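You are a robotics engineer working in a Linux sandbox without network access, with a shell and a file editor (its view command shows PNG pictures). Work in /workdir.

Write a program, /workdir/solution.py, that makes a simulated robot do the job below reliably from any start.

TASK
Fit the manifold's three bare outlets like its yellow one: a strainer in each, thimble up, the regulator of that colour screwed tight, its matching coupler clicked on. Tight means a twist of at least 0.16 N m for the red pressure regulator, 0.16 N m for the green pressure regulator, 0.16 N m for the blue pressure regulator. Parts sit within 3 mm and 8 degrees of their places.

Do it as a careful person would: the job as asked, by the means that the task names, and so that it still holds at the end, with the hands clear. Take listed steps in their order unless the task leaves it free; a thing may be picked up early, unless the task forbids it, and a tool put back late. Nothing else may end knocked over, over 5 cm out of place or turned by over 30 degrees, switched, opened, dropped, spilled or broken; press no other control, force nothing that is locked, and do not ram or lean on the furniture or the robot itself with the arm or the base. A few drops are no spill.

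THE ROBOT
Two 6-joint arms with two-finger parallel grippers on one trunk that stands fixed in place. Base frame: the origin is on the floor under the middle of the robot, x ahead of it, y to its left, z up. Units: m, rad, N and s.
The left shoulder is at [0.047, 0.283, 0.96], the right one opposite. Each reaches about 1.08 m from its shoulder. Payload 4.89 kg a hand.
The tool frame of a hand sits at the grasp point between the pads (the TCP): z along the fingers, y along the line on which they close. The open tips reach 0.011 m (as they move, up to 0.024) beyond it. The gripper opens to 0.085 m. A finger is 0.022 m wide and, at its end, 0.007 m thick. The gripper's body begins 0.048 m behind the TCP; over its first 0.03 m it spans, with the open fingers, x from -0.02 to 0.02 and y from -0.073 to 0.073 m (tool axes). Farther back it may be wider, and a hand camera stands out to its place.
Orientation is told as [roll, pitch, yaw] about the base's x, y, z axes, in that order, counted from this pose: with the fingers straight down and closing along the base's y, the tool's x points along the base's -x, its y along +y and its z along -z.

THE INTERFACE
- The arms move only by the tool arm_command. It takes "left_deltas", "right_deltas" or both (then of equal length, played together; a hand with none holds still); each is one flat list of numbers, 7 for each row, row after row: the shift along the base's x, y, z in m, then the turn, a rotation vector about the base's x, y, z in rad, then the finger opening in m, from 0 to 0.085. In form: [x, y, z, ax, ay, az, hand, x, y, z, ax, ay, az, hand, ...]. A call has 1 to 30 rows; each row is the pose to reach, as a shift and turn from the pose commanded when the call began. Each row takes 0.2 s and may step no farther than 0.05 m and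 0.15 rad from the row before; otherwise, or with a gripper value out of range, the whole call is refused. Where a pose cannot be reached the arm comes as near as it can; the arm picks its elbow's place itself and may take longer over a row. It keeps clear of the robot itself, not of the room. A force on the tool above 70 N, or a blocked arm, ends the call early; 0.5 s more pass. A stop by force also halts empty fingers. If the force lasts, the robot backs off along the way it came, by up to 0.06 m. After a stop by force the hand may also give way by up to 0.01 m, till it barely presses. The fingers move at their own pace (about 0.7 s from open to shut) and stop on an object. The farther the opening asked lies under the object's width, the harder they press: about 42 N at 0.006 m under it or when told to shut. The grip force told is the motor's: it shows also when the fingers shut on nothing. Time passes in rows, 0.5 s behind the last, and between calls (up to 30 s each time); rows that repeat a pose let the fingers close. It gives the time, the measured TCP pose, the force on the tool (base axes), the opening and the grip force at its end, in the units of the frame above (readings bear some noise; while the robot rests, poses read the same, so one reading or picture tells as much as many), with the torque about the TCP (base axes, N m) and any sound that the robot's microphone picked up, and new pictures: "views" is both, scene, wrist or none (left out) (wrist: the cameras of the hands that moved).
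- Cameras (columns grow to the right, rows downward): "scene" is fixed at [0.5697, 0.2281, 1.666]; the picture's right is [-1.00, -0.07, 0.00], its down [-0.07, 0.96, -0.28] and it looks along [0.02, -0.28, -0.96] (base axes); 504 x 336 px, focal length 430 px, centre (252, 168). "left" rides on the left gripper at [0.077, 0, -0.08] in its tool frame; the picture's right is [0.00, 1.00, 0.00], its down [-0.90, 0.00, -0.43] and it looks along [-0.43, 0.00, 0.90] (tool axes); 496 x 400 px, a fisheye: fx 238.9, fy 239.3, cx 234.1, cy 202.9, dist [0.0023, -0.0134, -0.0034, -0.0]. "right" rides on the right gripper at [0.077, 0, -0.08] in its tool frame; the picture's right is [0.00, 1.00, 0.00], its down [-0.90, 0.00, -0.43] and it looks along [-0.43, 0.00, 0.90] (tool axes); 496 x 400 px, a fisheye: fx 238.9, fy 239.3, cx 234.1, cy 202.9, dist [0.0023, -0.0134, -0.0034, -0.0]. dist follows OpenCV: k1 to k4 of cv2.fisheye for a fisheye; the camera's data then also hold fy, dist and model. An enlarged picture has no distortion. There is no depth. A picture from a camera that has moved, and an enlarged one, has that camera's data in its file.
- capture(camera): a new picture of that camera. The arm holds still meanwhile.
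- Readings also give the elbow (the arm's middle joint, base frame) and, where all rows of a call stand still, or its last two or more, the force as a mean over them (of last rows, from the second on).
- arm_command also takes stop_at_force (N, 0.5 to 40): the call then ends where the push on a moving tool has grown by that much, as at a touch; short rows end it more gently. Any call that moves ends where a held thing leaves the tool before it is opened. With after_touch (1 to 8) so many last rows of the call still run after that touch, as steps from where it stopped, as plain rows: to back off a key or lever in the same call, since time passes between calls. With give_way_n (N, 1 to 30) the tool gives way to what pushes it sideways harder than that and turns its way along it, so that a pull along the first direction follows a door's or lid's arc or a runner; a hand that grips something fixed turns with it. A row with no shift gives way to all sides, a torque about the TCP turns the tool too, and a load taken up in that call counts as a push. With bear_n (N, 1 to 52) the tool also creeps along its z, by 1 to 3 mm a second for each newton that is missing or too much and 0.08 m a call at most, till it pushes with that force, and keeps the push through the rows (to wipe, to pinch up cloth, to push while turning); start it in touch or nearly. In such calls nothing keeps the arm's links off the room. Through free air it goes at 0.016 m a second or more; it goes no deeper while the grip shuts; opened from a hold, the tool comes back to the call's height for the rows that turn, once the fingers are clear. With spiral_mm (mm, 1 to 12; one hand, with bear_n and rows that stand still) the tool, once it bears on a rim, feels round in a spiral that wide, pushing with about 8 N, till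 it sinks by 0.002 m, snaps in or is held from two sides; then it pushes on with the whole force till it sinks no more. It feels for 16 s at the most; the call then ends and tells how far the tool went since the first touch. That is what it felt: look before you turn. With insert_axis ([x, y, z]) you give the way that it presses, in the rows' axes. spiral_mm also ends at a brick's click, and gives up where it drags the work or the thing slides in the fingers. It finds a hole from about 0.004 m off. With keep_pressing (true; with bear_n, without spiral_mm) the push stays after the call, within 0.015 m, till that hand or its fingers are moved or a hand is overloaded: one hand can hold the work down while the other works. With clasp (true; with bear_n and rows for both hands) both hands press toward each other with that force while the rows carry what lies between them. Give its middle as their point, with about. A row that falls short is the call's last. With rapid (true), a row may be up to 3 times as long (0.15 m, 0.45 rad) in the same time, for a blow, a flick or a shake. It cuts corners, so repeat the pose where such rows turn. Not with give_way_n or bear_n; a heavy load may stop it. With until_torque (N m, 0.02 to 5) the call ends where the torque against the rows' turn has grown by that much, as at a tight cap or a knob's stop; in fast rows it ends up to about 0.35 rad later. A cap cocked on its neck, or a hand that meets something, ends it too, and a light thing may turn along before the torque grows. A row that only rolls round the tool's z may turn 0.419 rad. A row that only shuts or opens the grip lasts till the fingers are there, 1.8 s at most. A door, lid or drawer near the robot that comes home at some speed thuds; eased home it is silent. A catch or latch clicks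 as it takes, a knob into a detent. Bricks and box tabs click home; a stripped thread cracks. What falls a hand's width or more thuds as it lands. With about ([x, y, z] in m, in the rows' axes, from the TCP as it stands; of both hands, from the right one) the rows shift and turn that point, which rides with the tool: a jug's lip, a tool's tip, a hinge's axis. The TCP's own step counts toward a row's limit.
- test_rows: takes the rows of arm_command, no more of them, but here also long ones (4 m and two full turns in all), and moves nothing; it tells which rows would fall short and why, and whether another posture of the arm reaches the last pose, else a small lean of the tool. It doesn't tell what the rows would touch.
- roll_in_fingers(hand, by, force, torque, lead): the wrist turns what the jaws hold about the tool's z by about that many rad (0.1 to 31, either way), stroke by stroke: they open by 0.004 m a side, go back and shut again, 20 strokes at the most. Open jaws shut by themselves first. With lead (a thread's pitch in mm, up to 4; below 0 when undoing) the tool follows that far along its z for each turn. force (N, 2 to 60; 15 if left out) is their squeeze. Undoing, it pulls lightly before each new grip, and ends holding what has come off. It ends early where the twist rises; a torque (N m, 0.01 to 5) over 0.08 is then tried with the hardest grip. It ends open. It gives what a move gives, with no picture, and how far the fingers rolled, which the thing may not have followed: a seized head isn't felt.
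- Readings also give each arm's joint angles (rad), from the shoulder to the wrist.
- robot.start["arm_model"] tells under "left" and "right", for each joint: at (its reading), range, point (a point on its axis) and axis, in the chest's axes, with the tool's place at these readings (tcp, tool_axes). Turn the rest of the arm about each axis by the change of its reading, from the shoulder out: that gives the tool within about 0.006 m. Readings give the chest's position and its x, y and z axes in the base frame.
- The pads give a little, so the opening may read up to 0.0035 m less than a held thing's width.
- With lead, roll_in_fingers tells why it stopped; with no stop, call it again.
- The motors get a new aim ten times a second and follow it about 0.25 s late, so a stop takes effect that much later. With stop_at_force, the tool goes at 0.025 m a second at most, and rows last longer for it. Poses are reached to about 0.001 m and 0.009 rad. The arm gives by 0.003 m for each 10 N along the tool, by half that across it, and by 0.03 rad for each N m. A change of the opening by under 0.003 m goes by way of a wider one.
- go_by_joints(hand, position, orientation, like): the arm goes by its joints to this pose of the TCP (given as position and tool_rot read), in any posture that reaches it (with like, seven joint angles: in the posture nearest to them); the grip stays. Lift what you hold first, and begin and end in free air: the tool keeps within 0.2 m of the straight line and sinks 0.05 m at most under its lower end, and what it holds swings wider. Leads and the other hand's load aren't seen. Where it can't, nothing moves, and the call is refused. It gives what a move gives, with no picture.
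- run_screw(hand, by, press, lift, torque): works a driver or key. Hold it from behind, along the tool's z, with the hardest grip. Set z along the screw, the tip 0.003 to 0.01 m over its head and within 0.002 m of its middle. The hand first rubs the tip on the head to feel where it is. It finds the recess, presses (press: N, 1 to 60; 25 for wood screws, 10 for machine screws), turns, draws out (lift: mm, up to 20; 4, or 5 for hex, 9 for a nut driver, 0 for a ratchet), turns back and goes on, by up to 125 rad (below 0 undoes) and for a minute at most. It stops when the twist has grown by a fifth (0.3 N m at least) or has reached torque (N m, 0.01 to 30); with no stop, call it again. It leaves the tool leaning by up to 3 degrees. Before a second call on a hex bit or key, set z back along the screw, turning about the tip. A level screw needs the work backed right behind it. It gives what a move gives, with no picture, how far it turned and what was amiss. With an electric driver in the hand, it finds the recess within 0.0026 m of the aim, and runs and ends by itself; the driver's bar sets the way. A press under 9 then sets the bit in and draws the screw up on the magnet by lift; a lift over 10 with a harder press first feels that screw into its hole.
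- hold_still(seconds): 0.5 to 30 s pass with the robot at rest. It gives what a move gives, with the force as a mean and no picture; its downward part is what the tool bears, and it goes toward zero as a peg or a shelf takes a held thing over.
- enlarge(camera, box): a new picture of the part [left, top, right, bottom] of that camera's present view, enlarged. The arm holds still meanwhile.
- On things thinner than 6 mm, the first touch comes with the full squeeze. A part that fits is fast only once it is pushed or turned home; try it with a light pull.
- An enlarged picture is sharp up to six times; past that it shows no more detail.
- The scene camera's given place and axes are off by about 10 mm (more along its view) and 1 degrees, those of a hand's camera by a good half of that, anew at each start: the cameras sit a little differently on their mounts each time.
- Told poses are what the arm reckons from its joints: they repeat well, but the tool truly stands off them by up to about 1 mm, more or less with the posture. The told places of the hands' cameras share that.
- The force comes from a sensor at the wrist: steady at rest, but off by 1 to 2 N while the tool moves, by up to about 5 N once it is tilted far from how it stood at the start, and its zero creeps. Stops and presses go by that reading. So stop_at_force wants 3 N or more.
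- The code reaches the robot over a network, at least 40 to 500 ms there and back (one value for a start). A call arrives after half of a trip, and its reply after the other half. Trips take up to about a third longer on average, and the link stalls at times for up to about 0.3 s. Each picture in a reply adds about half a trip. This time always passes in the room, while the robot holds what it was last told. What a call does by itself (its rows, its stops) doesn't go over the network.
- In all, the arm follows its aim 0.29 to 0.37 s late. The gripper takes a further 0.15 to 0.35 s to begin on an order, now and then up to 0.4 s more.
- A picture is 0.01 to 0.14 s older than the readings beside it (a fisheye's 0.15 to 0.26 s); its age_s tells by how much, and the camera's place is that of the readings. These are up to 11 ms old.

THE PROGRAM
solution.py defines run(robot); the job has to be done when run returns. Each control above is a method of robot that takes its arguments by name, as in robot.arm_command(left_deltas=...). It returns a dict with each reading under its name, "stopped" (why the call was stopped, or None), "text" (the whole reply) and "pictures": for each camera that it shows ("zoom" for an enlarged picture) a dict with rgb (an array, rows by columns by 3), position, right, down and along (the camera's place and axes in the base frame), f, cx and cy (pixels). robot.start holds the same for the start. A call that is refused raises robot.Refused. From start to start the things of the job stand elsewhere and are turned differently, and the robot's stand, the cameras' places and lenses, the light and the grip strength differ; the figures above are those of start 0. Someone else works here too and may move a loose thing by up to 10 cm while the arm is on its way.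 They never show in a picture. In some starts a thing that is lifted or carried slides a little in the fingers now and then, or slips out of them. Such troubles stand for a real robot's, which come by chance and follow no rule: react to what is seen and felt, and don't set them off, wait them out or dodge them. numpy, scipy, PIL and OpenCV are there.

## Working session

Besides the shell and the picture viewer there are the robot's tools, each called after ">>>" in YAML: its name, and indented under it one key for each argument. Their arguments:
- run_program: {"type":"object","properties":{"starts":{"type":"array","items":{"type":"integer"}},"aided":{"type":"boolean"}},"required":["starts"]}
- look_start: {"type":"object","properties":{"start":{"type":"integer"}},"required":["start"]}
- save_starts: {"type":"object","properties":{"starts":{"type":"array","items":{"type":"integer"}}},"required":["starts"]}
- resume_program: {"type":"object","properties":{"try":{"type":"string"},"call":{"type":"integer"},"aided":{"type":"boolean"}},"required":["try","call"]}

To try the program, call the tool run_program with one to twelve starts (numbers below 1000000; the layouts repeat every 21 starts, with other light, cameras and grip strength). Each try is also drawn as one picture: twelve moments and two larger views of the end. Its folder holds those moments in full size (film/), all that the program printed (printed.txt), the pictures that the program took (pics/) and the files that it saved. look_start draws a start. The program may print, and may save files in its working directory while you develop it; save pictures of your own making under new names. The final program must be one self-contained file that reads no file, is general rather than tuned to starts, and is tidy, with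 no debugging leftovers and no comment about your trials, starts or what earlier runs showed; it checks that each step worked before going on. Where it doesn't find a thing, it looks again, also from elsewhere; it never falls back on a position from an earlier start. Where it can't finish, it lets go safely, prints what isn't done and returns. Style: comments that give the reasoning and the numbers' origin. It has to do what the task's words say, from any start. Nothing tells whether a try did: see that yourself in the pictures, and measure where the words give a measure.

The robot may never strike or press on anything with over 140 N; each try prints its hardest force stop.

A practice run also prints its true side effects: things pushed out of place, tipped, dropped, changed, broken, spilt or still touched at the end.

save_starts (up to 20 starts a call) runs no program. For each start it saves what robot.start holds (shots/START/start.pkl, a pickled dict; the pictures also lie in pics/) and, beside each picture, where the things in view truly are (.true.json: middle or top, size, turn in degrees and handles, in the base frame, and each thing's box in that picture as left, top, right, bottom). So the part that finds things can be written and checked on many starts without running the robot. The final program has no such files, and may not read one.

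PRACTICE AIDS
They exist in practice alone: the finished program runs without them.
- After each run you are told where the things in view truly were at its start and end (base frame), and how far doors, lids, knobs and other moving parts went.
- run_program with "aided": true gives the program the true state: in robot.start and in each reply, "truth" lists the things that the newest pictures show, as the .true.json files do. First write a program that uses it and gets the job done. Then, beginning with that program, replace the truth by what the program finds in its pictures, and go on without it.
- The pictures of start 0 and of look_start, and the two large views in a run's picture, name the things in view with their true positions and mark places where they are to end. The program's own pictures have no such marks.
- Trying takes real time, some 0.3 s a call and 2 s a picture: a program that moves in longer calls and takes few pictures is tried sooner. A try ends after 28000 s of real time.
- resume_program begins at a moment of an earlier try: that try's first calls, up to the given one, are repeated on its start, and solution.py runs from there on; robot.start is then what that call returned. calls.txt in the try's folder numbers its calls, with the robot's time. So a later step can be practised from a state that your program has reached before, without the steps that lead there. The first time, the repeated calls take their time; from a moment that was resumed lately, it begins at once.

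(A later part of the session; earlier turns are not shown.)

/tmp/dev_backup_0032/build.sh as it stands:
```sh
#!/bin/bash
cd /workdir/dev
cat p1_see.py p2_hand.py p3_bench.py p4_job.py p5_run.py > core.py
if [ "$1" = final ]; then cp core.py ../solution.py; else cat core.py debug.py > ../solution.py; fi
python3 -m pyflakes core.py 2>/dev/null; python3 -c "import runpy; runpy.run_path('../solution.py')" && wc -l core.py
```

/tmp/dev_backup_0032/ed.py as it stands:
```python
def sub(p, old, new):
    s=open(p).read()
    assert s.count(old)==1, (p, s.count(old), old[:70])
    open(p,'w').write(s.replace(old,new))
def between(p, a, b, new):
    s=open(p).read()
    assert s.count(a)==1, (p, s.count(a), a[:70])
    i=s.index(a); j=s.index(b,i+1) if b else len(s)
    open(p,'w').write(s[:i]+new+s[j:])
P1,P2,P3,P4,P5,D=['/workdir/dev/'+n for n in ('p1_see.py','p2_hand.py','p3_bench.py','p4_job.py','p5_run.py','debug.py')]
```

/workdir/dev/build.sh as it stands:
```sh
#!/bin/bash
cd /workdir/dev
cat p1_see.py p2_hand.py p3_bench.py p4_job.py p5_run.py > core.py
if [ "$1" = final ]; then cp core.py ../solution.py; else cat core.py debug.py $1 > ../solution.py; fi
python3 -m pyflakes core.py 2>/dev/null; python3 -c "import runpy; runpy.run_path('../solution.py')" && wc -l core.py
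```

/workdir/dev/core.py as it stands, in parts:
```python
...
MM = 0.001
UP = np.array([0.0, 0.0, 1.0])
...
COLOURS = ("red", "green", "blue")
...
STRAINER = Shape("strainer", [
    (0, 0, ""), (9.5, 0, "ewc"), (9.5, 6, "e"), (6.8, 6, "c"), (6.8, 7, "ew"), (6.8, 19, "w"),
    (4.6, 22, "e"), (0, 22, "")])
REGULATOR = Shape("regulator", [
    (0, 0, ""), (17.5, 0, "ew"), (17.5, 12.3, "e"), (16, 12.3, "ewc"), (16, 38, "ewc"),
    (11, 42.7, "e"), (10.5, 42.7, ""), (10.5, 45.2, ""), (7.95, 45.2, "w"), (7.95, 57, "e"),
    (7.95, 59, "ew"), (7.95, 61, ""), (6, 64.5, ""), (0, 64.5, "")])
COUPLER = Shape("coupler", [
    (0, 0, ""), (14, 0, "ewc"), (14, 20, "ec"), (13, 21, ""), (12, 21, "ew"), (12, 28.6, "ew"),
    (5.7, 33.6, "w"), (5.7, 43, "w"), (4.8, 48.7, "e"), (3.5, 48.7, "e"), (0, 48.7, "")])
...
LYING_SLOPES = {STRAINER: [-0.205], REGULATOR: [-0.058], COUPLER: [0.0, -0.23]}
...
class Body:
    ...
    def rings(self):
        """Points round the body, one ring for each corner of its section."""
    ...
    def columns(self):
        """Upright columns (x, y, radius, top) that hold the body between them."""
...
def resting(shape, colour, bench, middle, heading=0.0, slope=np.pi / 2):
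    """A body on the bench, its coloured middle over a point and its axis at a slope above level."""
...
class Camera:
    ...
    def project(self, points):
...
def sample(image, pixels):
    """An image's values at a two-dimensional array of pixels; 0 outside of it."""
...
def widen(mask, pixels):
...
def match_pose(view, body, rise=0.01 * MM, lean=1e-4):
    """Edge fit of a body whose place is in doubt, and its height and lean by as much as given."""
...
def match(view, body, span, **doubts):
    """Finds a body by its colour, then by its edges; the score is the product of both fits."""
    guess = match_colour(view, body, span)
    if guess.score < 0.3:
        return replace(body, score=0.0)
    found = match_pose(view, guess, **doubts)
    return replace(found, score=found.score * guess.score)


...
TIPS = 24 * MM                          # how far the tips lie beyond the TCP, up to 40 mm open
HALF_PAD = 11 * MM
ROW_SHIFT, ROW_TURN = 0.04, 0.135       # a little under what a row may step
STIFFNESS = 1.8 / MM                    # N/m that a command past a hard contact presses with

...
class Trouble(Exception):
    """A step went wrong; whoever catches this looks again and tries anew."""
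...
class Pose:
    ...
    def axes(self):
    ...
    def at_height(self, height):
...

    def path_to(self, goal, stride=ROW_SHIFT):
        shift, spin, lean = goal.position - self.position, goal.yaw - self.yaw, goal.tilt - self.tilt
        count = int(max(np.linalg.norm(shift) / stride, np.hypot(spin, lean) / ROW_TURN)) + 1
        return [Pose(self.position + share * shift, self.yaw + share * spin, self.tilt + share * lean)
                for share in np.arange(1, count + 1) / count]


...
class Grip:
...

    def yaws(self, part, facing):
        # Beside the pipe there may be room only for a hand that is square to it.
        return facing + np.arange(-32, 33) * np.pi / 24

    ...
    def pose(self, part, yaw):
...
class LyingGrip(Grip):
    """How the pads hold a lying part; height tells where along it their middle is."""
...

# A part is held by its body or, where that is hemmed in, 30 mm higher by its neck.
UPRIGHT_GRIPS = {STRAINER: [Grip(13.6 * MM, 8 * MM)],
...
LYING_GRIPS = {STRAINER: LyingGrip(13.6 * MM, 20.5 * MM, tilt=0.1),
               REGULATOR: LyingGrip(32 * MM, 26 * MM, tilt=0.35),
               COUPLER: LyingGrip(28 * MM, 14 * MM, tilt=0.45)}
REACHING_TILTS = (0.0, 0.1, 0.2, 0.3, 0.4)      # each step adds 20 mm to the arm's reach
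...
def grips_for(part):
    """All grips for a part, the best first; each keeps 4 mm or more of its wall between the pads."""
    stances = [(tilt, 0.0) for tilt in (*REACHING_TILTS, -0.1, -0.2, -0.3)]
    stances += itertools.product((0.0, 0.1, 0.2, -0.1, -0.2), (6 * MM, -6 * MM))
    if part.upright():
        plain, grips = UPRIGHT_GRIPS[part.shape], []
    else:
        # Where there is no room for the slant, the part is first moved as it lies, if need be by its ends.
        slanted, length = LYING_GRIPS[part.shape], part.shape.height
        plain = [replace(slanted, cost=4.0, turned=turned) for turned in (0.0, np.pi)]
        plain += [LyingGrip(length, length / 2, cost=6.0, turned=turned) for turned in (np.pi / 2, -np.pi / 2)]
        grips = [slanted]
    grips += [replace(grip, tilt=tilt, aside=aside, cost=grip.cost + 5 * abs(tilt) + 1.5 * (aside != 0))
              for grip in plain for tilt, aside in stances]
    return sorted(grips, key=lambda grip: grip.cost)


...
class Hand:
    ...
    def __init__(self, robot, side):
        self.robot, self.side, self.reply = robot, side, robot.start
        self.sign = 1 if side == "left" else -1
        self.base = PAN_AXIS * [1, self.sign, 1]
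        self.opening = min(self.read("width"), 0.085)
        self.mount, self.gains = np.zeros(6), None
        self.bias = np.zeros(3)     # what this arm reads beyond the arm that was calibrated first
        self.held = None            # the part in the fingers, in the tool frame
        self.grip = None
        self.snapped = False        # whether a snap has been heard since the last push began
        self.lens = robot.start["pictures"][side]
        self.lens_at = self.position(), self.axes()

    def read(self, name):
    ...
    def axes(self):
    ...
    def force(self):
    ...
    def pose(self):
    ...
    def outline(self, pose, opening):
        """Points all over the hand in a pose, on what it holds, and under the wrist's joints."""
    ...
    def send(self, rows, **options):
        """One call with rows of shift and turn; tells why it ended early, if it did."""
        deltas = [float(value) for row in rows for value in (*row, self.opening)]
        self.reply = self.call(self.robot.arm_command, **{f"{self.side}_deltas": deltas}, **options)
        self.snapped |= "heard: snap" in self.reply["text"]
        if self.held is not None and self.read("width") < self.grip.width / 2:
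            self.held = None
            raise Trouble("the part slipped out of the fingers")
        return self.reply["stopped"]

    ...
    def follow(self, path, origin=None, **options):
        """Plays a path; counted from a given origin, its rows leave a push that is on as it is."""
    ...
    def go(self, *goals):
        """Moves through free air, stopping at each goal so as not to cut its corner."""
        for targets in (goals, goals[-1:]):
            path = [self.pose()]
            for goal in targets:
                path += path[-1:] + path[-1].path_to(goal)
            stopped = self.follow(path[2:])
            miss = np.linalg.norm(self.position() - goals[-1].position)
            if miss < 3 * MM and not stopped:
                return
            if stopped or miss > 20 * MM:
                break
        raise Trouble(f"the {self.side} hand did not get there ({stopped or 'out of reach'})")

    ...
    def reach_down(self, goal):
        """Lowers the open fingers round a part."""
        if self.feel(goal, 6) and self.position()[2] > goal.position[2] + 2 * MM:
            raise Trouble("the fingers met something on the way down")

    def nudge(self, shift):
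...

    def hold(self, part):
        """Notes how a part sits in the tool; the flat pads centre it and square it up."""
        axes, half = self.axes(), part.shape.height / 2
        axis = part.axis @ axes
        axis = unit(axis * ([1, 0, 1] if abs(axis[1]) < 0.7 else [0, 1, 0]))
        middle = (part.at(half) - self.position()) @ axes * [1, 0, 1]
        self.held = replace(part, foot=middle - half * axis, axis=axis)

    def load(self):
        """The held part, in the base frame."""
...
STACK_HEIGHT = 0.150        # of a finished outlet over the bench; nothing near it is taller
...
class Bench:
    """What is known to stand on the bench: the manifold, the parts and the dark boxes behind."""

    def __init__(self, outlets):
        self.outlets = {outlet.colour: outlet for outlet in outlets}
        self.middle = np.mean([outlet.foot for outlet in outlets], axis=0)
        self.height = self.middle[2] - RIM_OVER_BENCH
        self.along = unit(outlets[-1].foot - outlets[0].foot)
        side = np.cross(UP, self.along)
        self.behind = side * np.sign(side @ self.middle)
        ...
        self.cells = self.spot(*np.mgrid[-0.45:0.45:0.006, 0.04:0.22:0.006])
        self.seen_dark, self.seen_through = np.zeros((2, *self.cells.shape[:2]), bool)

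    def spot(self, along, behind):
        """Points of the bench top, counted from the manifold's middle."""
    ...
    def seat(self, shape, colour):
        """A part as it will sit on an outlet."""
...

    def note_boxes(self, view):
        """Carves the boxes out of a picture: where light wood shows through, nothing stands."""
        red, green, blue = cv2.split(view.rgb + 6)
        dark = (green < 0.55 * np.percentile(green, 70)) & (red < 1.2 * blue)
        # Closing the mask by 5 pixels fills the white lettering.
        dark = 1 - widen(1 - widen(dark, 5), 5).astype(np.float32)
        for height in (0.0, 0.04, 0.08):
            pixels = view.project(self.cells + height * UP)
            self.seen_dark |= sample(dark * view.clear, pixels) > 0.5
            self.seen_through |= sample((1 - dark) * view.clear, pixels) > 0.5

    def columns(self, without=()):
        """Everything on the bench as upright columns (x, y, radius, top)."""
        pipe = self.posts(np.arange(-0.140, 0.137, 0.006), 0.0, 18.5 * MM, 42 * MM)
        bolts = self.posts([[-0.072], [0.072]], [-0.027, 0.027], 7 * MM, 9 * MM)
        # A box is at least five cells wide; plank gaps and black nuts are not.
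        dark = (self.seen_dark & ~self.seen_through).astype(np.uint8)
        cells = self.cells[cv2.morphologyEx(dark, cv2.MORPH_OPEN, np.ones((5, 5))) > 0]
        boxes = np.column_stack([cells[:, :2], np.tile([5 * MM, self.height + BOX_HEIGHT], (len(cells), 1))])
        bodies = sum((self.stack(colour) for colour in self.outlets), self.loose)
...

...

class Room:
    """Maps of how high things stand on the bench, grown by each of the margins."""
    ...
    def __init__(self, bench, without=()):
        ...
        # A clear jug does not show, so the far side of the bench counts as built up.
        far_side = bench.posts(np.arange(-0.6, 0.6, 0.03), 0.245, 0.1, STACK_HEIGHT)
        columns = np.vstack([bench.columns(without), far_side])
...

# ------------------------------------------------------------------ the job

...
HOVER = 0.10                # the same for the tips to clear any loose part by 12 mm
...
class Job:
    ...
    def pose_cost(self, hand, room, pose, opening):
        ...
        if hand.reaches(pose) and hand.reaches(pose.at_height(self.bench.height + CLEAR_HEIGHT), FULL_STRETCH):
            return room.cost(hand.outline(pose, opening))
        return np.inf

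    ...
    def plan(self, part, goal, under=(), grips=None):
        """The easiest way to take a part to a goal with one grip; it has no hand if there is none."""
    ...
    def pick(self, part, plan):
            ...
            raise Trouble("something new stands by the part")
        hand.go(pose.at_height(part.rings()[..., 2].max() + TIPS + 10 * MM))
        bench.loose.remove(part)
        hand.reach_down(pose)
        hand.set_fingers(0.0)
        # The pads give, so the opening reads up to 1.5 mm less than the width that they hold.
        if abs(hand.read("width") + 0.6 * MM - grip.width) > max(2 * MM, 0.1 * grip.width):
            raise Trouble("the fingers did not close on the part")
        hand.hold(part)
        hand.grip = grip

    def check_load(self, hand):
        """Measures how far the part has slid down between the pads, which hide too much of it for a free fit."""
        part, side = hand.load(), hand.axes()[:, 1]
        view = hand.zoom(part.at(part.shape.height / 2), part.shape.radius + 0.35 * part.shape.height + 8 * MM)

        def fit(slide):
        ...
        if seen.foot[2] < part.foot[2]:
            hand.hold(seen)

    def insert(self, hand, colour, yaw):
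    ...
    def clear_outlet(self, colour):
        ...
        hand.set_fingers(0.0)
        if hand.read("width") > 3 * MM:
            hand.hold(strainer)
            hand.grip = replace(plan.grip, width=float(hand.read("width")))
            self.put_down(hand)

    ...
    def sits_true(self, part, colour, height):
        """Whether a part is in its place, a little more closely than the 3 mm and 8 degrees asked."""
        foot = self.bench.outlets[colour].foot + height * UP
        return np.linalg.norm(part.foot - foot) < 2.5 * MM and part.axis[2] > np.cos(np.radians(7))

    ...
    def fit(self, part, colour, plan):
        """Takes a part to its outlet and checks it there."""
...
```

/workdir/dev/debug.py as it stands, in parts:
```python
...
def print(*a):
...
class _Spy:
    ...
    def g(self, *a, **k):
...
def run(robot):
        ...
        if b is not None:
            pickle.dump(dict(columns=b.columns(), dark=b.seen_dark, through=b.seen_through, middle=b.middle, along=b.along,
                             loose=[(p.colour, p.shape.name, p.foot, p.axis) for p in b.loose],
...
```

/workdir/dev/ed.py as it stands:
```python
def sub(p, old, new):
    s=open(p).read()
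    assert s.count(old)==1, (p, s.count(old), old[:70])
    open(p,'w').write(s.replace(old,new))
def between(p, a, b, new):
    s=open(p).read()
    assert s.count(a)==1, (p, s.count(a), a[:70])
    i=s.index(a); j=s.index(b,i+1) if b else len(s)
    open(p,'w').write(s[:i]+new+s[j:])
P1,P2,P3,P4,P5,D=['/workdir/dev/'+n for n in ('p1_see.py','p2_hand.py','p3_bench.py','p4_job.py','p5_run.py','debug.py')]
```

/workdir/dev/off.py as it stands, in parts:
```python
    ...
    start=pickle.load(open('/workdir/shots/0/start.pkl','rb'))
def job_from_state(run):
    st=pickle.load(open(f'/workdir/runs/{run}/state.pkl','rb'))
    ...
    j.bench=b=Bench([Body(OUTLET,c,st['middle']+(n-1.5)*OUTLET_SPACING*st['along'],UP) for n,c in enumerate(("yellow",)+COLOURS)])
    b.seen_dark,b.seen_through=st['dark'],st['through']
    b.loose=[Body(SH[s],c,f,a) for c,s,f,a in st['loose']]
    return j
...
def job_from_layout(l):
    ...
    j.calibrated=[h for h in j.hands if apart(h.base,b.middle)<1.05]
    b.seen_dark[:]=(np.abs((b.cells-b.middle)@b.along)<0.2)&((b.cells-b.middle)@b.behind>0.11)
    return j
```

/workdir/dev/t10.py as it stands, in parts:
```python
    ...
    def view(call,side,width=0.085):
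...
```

```bash
cd /workdir/dev; python3 - <<'E'
from ed import *
# --- box map by votes
between(P3,"    def note_boxes(self, view):","    def columns(self, without=()):",'''    def note_boxes(self, view):
        """Carves the boxes out of a picture: where wood shows through a cell, nothing stands on it."""
        red, _, blue = cv2.split(cv2.GaussianBlur(view.rgb, (0, 0), 1.0))
        # Wood has 1.3 times as much red as blue unless it is overexposed; a box's lit side has up to 1.2.
        wood = ((red > 1.26 * blue) | (red > 200)) & (sum(view.paint.values()) < 0.3)
        wood = widen(1 - widen(~wood, 3), 3) * view.clear
        levels = [view.project(self.cells + height * UP) for height in (0.0, 0.04, 0.08)]
        free, seen = (np.max([sample(image, pixels) for pixels in levels], axis=0) > 0.5
                      for image in (wood, view.clear))
        # Most views of a cell beside a box are blocked by the box, so one free view counts for four.
        self.box_votes += np.where(free, -4, seen)

''')
sub(P3,"        self.seen_dark, self.seen_through = np.zeros((2, *self.cells.shape[:2]), bool)\n","        self.box_votes = np.zeros(self.cells.shape[:2], int)\n")
between(P3,"        # A box is at least five cells wide;","        boxes = np.column_stack",'''        # A box covers 11 by 5 cells or more; a loose part and its shadow do not.
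        taken = cv2.morphologyEx((self.box_votes > 0).astype(np.uint8), cv2.MORPH_OPEN, np.ones((11, 5)))
        cells = self.cells[taken > 0]
''')
sub(P3,"the manifold, the parts and the dark boxes behind","the manifold, the parts and the boxes behind")
sub(D,"dark=b.seen_dark, through=b.seen_through,","votes=b.box_votes,")
# --- match from both starts
sub(P1,'''    found = match_pose(view, guess, **doubts)
''','''    # Colour that is partly hidden pulls the guess aside, so the edges are tried from both places.
    found = max((match_pose(view, start, **doubts) for start in (guess, body)), key=lambda fit: fit.score)
''')
sub('off.py',"    b.seen_dark,b.seen_through=st['dark'],st['through']\n","    b.box_votes=st['votes'] if 'votes' in st else std_boxes(b)\n")
sub('off.py',"    b.seen_dark[:]=(np.abs((b.cells-b.middle)@b.along)<0.2)&((b.cells-b.middle)@b.behind>0.11)\n","    b.box_votes=std_boxes(b)\n")
sub('off.py',"def job_from_state(run):","""def std_boxes(b):
    a=(b.cells-b.middle)@b.along; d=(b.cells-b.middle)@b.behind
    return (((a>-0.186)&(a<-0.03)&(d>0.125)&(d<0.205))|((a>-0.006)&(a<0.15)&(d>0.11)&(d<0.18))).astype(int)
def job_from_state(run):""")
E
./build.sh; grep -h "close pic" ../runs/02[678]_*/log.txt | grep -o "\(regulator\|coupler\) \[[^]]*\] ax\[[^]]*\] s0\.[5-9]." | python3 -c "
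import sys,re,numpy as np
from collections import defaultdict
D=defaultdict(list)
for l in sys.stdin:
    m=re.match(r'(\w+) \[([^\]]*)\] ax\[([^\]]*)\]',l); f=np.array(m[2].split(),float); a=np.array(m[3].split(),float)
    if f[2]>760: D[m[1],round(f[2]/3)*3].append(np.degrees(np.hypot(a[0],a[1])))
for k in sorted(D): print(k,len(D[k]),np.percentile(D[k],[50,95,100]).round(1))
"
cat > t19.py <<'E'
from off import *
import sys
from multiprocessing import Pool
def one(seed):
    r=np.random.default_rng(seed); l=int(r.integers(21)); j=job_from_layout(l); b=j.bench; j.working=j.calibrated[0]
    shape=(STRAINER,REGULATOR,COUPLER)[seed%3]
    for c in COLOURS:
        n={STRAINER:0,REGULATOR:1,COUPLER:2}[shape]+(r.random()<0.33)
        b.fitted[c]=[b.seat(s,c) for s in (STRAINER,REGULATOR,COUPLER)[:n]]
    while 1:
        a,d=r.uniform(-0.2,0.2),r.uniform(-0.05,0.12)
        p=resting(shape,'red',b.height,b.spot(a,d),r.uniform(0,7),r.choice(LYING_SLOPES[shape]))
        R=Room(b); 
        cols=b.columns(); cols=cols[cols[:,3]>b.height+0.02]; pts=p.rings().reshape(-1,3)
        if (np.linalg.norm(pts[:,None,:2]-cols[:,:2],axis=2)-cols[:,2]).min()>-0.003: break
    b.loose=[p]; plan=j.plan(p,p)
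    return seed,l,shape.name,a,d,float(p.axis@b.along),plan.cost
if __name__=='__main__':
    with Pool(2) as P: res=P.map(one,range(int(sys.argv[1])))
    for s in ('strainer','regulator','coupler'):
        for lo,hi in ((-1,0),(0,0.05),(0.05,0.08),(0.08,1)):
            x=[r for r in res if r[2]==s and lo<r[4]<hi]; print(s,lo,hi,len(x),'no room',sum(r[6]==np.inf for r in x))
    for r in res:
        if r[6]==np.inf: print(r[:3],np.round(r[3:6],3))
E
time python3 t19.py 150
```

```text
1623 core.py
('coupler', 819) 1 [1.1 1.1 1.1]
('coupler', 822) 16 [1.2 1.7 1.8]
('coupler', 828) 3 [1.1 1.3 1.3]
('coupler', 831) 36 [1.1 1.7 2.9]
('regulator', 780) 7 [1.1 1.2 1.3]
('regulator', 783) 22 [1.1 1.3 2.1]
strainer -1 0 11 no room 4
strainer 0 0.05 15 no room 8
strainer 0.05 0.08 10 no room 5
strainer 0.08 1 14 no room 12
regulator -1 0 12 no room 1
regulator 0 0.05 9 no room 2
regulator 0.05 0.08 19 no room 8
regulator 0.08 1 10 no room 4
coupler -1 0 17 no room 2
coupler 0 0.05 8 no room 2
coupler 0.05 0.08 14 no room 8
coupler 0.08 1 11 no room 5
(3, 17, 'strainer') [-0.162  0.024  0.206]
(4, 15, 'regulator') [ 0.188  0.108 -0.927]
(11, 2, 'coupler') [-0.148  0.111  0.892]
(12, 12, 'strainer') [-0.154  0.102  0.867]
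(14, 3, 'coupler') [0.057 0.043 0.79 ]
(15, 19, 'strainer') [-0.062  0.028 -0.51 ]
(21, 6, 'strainer') [-0.155  0.113  0.977]
(23, 0, 'coupler') [-0.113  0.072  0.149]
(30, 2, 'strainer') [ 0.113  0.097 -0.772]
(33, 18, 'strainer') [-0.103 -0.042 -0.678]
(34, 1, 'regulator') [ 0.16   0.039 -0.425]
(36, 8, 'strainer') [0.073 0.037 0.558]
(39, 20, 'strainer') [ 0.032  0.085 -0.827]
(41, 13, 'coupler') [ 0.033  0.082 -0.917]
(45, 19, 'strainer') [0.004 0.082 0.638]
(48, 2, 'strainer') [0.061 0.097 0.788]
(49, 0, 'regulator') [ 0.062 -0.048  0.749]
(51, 8, 'strainer') [ 0.164  0.084 -0.862]
(53, 15, 'coupler') [-0.158  0.063  0.565]
(54, 6, 'strainer') [-0.166  0.027  0.979]
(55, 20, 'regulator') [-0.003  0.078  0.985]
(56, 7, 'coupler') [-0.056  0.05  -0.974]
(58, 10, 'regulator') [0.177 0.1   0.009]
(61, 8, 'regulator') [0.067 0.053 0.763]
(63, 9, 'strainer') [-0.002  0.033 -0.949]
(66, 19, 'strainer') [-0.011  0.094 -0.645]
(73, 17, 'regulator') [-0.132  0.093  0.938]
(78, 15, 'strainer') [-0.051  0.047 -0.5  ]
(79, 2, 'regulator') [ 0.005  0.055 -0.663]
(80, 19, 'coupler') [ 0.11   0.077 -0.883]
(81, 1, 'strainer') [-0.022  0.036  0.088]
(82, 15, 'regulator') [-0.037  0.11  -0.997]
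(83, 15, 'coupler') [ 0.026  0.068 -0.39 ]
(84, 13, 'strainer') [-0.109  0.075  0.955]
(86, 20, 'coupler') [-0.053  0.085 -0.362]
(88, 10, 'regulator') [-0.053  0.065  0.906]
(90, 13, 'strainer') [ 0.079 -0.029  0.97 ]
(91, 15, 'regulator') [-0.009  0.043 -0.985]
(93, 20, 'strainer') [ 0.065 -0.04  -0.442]
(94, 0, 'regulator') [-0.067  0.055 -0.836]
(95, 9, 'coupler') [ 0.111  0.085 -0.171]
(96, 17, 'strainer') [ 0.013  0.066 -0.592]
(97, 2, 'regulator') [-0.128  0.077 -0.18 ]
(104, 14, 'coupler') [-0.05   0.078  0.883]
(105, 5, 'strainer') [ 0.016  0.054 -0.891]
(110, 12, 'coupler') [ 0.081 -0.033 -0.74 ]
(113, 6, 'coupler') [-0.132 -0.042  0.954]
(116, 4, 'coupler') [ 0.003  0.052 -0.863]
(117, 2, 'strainer') [0.152 0.103 0.399]
(120, 6, 'strainer') [0.031 0.046 0.641]
(122, 18, 'coupler') [0.129 0.036 0.764]
(123, 0, 'strainer') [-0.13   0.088 -0.176]
(129, 11, 'strainer') [ 0.11   0.085 -0.084]
(130, 15, 'regulator') [0.003 0.072 0.049]
(131, 9, 'coupler') [0.031 0.058 0.062]
(132, 17, 'strainer') [0.134 0.054 0.573]
(134, 16, 'coupler') [-0.079  0.085  0.834]
(135, 10, 'strainer') [0.001 0.098 0.812]
(141, 8, 'strainer') [ 0.016  0.052 -0.428]
(144, 6, 'strainer') [-0.082 -0.038 -0.344]
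(148, 2, 'regulator') [-0.112  0.054  0.967]
real	0m14.987s
user	0m28.255s
sys	0m0.515s
```

```bash
cd /workdir/dev; cat > t20.py <<'E'
from t19 import *
import core, t19
MODE=sys.argv[2]
old=core.grips_for
def grips_for(part):
    gs=old(part)
    st=[(t,a) for t in (0,0.1,0.2,0.3,0.4,-0.1,-0.2,-0.3)+((0.5,-0.4,-0.5) if 't' in MODE else ()) for a in (0,6*MM,-6*MM)]
    L,D=part.shape.height,2*part.shape.radius
    for turned in np.arange(24)*np.pi/12:
        s,c=abs(np.sin(turned)),abs(np.cos(turned))
        w=min(L*s+D*c, (D+2*HALF_PAD*s)/max(c,1e-3), (L+2*HALF_PAD*c)/max(s,1e-3),0.075)
        gs+=[LyingGrip(round(w,3),L*0.42 if c>0.5 else L/2,8+5*abs(t),t,a,turned) for t,a in st]
    return sorted(gs,key=lambda g:g.cost)
core.grips_for=grips_for
if 'w' in MODE:
    src=open('core.py').read(); i=src.index('class Room:'); k=src.index('# ------------------------------------------------------------------ the job')
    exec(src[i:k].replace('0.245, 0.1, STACK_HEIGHT','0.27, 0.1, STACK_HEIGHT'),core.__dict__)
with Pool(2) as P: res=P.map(one,range(int(sys.argv[1])))
for s in ('strainer','regulator','coupler'):
    print(s,[(len(x),sum(r[6]==np.inf for r in x)) for lo,hi in ((-1,0),(0,0.05),(0.05,0.08),(0.08,1)) for x in [[r for r in res if r[2]==s and lo<r[4]<hi]]])
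print([ (r[1],r[2][0],round(r[3],2),round(r[4],3)) for r in res if r[6]==np.inf])
E
time python3 t20.py 150 a; python3 t20.py 150 t;  python3 t20.py 150 tw
```

```text
strainer [(11, np.int64(1)), (15, np.int64(1)), (10, np.int64(0)), (14, np.int64(3))]
regulator [(12, np.int64(0)), (9, np.int64(1)), (19, np.int64(4)), (10, np.int64(1))]
coupler [(17, np.int64(0)), (8, np.int64(0)), (14, np.int64(1)), (11, np.int64(2))]
[(2, 'c', -0.15, 0.111), (2, 's', 0.11, 0.097), (13, 'c', 0.03, 0.082), (2, 's', 0.06, 0.097), (15, 's', -0.05, 0.047), (2, 'r', 0.0, 0.055), (15, 'r', -0.04, 0.11), (15, 'c', 0.03, 0.068), (13, 's', 0.08, -0.029), (15, 'r', -0.01, 0.043), (2, 'r', -0.13, 0.077), (2, 's', 0.15, 0.103), (15, 'r', 0.0, 0.072), (2, 'r', -0.11, 0.054)]
strainer [(11, np.int64(1)), (15, np.int64(1)), (10, np.int64(0)), (14, np.int64(0))]
regulator [(12, np.int64(0)), (9, np.int64(1)), (19, np.int64(4)), (10, np.int64(1))]
coupler [(17, np.int64(0)), (8, np.int64(0)), (14, np.int64(1)), (11, np.int64(2))]
[(2, 'c', -0.15, 0.111), (13, 'c', 0.03, 0.082), (15, 's', -0.05, 0.047), (2, 'r', 0.0, 0.055), (15, 'r', -0.04, 0.11), (15, 'c', 0.03, 0.068), (13, 's', 0.08, -0.029), (15, 'r', -0.01, 0.043), (2, 'r', -0.13, 0.077), (15, 'r', 0.0, 0.072), (2, 'r', -0.11, 0.054)]
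strainer [(11, np.int64(1)), (15, np.int64(1)), (10, np.int64(0)), (14, np.int64(0))]
regulator [(12, np.int64(0)), (9, np.int64(1)), (19, np.int64(4)), (10, np.int64(1))]
coupler [(17, np.int64(0)), (8, np.int64(0)), (14, np.int64(1)), (11, np.int64(2))]
[(2, 'c', -0.15, 0.111), (13, 'c', 0.03, 0.082), (15, 's', -0.05, 0.047), (2, 'r', 0.0, 0.055), (15, 'r', -0.04, 0.11), (15, 'c', 0.03, 0.068), (13, 's', 0.08, -0.029), (15, 'r', -0.01, 0.043), (2, 'r', -0.13, 0.077), (15, 'r', 0.0, 0.072), (2, 'r', -0.11, 0.054)]
real	0m37.246s
user	1m12.990s
sys	0m0.239s
```

```bash
cd /workdir/dev; python3 - <<'E'
from ed import *
# --- grips
sub(P2,'''    def yaws(self, part, facing):
        # Beside the pipe''','''    def holds(self, reading):
        # The pads give, so the opening reads up to 1.5 mm less than the width that they hold.
        return abs(reading + 0.6 * MM - self.width) < max(2 * MM, 0.1 * self.width)

    def yaws(self, part, facing):
        # Beside the pipe''')
sub(P2,'''# A part is held by its body or,''','''class Pinch(LyingGrip):
    """A grip on a lying part from any side: the closing pads turn it, so its width is only the most to expect."""

    def holds(self, reading):
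        return reading > EMPTY


# A part is held by its body or,''')
between(P2,"        # Where there is no room for the slant,","    grips += [replace(grip, tilt=tilt",'''        # Where there is no room for the slant, the part is first moved as it lies; a square grip is the surest.
        length, thickness = part.shape.height, 2 * part.shape.radius
        plain = [Pinch(length * abs(np.sin(turned)) + thickness * abs(np.cos(turned)), length / 2,
                       cost=4 + 2 * abs(np.sin(turned)) + 2 * abs(np.sin(2 * turned)), turned=turned)
                 for turned in np.arange(-12, 12) * np.pi / 12]
        grips = [LYING_GRIPS[part.shape]]
''')
sub(P2,"HALF_PAD = 11 * MM\n","HALF_PAD = 11 * MM\nEMPTY = 3 * MM                          # fingers that shut farther than this hold nothing\n")
sub(P2,'self.read("width") < self.grip.width / 2:','self.read("width") < EMPTY:')
sub(P2,'''        self.snapped = False        # whether''','''        self.balked = []            # poses on the way to which it met something that is not on the map
        self.snapped = False        # whether''')
sub(P2,'''            raise Trouble("the fingers met something on the way down")
''','''            self.balked.append(goal)
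            raise Trouble("the fingers met something on the way down")
''')
sub(P2,'''            stopped = self.follow(path[2:])
            miss =''','''            stopped = self.follow(path[2:])
            # In free air the force reads 5 N at most, so with more the hand leans on something.
            if not stopped and np.linalg.norm(self.force()) > 12:
                self.follow(path[::-1], path[-1])
                stopped = "it met something"
            miss =''')
sub(P2,'''    def path_to(self, goal''','''    def resembles(self, other):
        """Whether the fingers stand in about the same places in both poses."""
        return np.linalg.norm(self.position - other.position) < 20 * MM and abs(np.sin(self.yaw - other.yaw)) < 0.4

    def path_to(self, goal''')
# --- job
sub(P4,"            return room.cost(hand.outline(pose, opening))\n","            return room.cost(hand.outline(pose, opening)) + 3 * sum(map(pose.resembles, hand.balked))\n")
sub(P4,"        hand.go(pose.at_height(part.rings()[..., 2].max() + TIPS + 10 * MM))\n","        hand.go(pose.at_height(part.foot[2] + HOVER))\n")
between(P4,"        # The pads give, so the opening reads","            raise Trouble(\"the fingers did not close",'''        if not grip.holds(hand.read("width")):
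''')
sub(P4,'''        part, side = hand.load(), hand.axes()[:, 1]
''','''        if not hand.grip.holds(hand.read("width")):
            raise Trouble("the part has slid off the wall that the pads held")
        part, side = hand.load(), hand.axes()[:, 1]
''')
sub(P4,'''        if hand.read("width") > 3 * MM:
            hand.hold(strainer)
            hand.grip = replace(plan.grip, width=float(hand.read("width")))
''','''        if hand.read("width") > EMPTY:
            hand.hold(strainer, plan.grip)
''')
sub(P4,'''        hand.hold(part)
        hand.grip = grip
''','''        hand.hold(part, grip)
''')
sub(P4,"            hand.hold(seen)\n","            hand.hold(seen, hand.grip)\n")
sub(P2,"    def hold(self, part):","    def hold(self, part, grip):")
sub(P2,"        self.held = replace(part, foot=middle - half * axis, axis=axis)\n","        self.held, self.grip = replace(part, foot=middle - half * axis, axis=axis), grip\n")
sub(P4,'''"""Whether a part is in its place, a little more closely than the 3 mm and 8 degrees asked."""''','''"""Whether a part is within the 3 mm and 8 degrees asked, less the fit's error of 0.5 mm and 3 degrees."""''')
sub(P4,"np.cos(np.radians(7))","np.cos(np.radians(5))")
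E
./build.sh; time python3 t19.py 150 | head -12; awk 'length>119' core.py
```

```text
1645 core.py
strainer -1 0 11 no room 3
strainer 0 0.05 15 no room 3
strainer 0.05 0.08 10 no room 0
strainer 0.08 1 14 no room 4
regulator -1 0 12 no room 0
regulator 0 0.05 9 no room 1
regulator 0.05 0.08 19 no room 4
regulator 0.08 1 10 no room 1
coupler -1 0 17 no room 0
coupler 0 0.05 8 no room 0
coupler 0.05 0.08 14 no room 2
coupler 0.08 1 11 no room 2
real	0m32.535s
user	1m1.953s
sys	0m0.518s
```

```bash
cd /workdir/dev; python3 - <<'E'
from ed import *
sub(P2,'''    stances = [(tilt, 0.0) for tilt in (*REACHING_TILTS, -0.1, -0.2, -0.3)]
    stances += itertools.product((0.0, 0.1, 0.2, -0.1, -0.2), (6 * MM, -6 * MM))
''','')
sub(P2,"              for grip in plain for tilt, aside in stances]","              for grip in plain for tilt in (*REACHING_TILTS, -0.1, -0.2, -0.3) for aside in (0.0, 6 * MM, -6 * MM)]")
E
./build.sh exp_drop.py; time python3 t19.py 150 ; awk 'length>119' core.py; sed -n '/^def grips_for/,/^def hand_blocks/p' core.py
```

```text
1643 core.py
strainer -1 0 11 no room 3
strainer 0 0.05 15 no room 3
strainer 0.05 0.08 10 no room 0
strainer 0.08 1 14 no room 3
regulator -1 0 12 no room 0
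regulator 0 0.05 9 no room 1
regulator 0.05 0.08 19 no room 4
regulator 0.08 1 10 no room 1
coupler -1 0 17 no room 0
coupler 0 0.05 8 no room 0
coupler 0.05 0.08 14 no room 2
coupler 0.08 1 11 no room 2
(11, 2, 'coupler') [-0.148  0.111  0.892]
(30, 2, 'strainer') [ 0.113  0.097 -0.772]
(36, 8, 'strainer') [0.073 0.037 0.558]
(41, 13, 'coupler') [ 0.033  0.082 -0.917]
(48, 2, 'strainer') [0.061 0.097 0.788]
(53, 15, 'coupler') [-0.158  0.063  0.565]
(57, 1, 'strainer') [-0.042 -0.023 -0.159]
(78, 15, 'strainer') [-0.051  0.047 -0.5  ]
(79, 2, 'regulator') [ 0.005  0.055 -0.663]
(81, 1, 'strainer') [-0.022  0.036  0.088]
(82, 15, 'regulator') [-0.037  0.11  -0.997]
(83, 15, 'coupler') [ 0.026  0.068 -0.39 ]
(90, 13, 'strainer') [ 0.079 -0.029  0.97 ]
(91, 15, 'regulator') [-0.009  0.043 -0.985]
(97, 2, 'regulator') [-0.128  0.077 -0.18 ]
(117, 2, 'strainer') [0.152 0.103 0.399]
(130, 15, 'regulator') [0.003 0.072 0.049]
(144, 6, 'strainer') [-0.082 -0.038 -0.344]
(148, 2, 'regulator') [-0.112  0.054  0.967]
def grips_for(part):
    """All grips for a part, the best first; each keeps 4 mm or more of its wall between the pads."""
    if part.upright():
        plain, grips = UPRIGHT_GRIPS[part.shape], []
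    else:
        # Where there is no room for the slant, the part is first moved as it lies; a square grip is the surest.
        length, thickness = part.shape.height, 2 * part.shape.radius
        plain = [Pinch(length * abs(np.sin(turned)) + thickness * abs(np.cos(turned)), length / 2,
                       cost=4 + 2 * abs(np.sin(turned)) + 2 * abs(np.sin(2 * turned)), turned=turned)
                 for turned in np.arange(-12, 12) * np.pi / 12]
        grips = [LYING_GRIPS[part.shape]]
    grips += [replace(grip, tilt=tilt, aside=aside, cost=grip.cost + 5 * abs(tilt) + 1.5 * (aside != 0))
              for grip in plain for tilt in (*REACHING_TILTS, -0.1, -0.2, -0.3) for aside in (0.0, 6 * MM, -6 * MM)]
    return sorted(grips, key=lambda grip: grip.cost)


def hand_blocks(opening):
real	0m37.332s
user	1m12.398s
sys	0m0.500s
```

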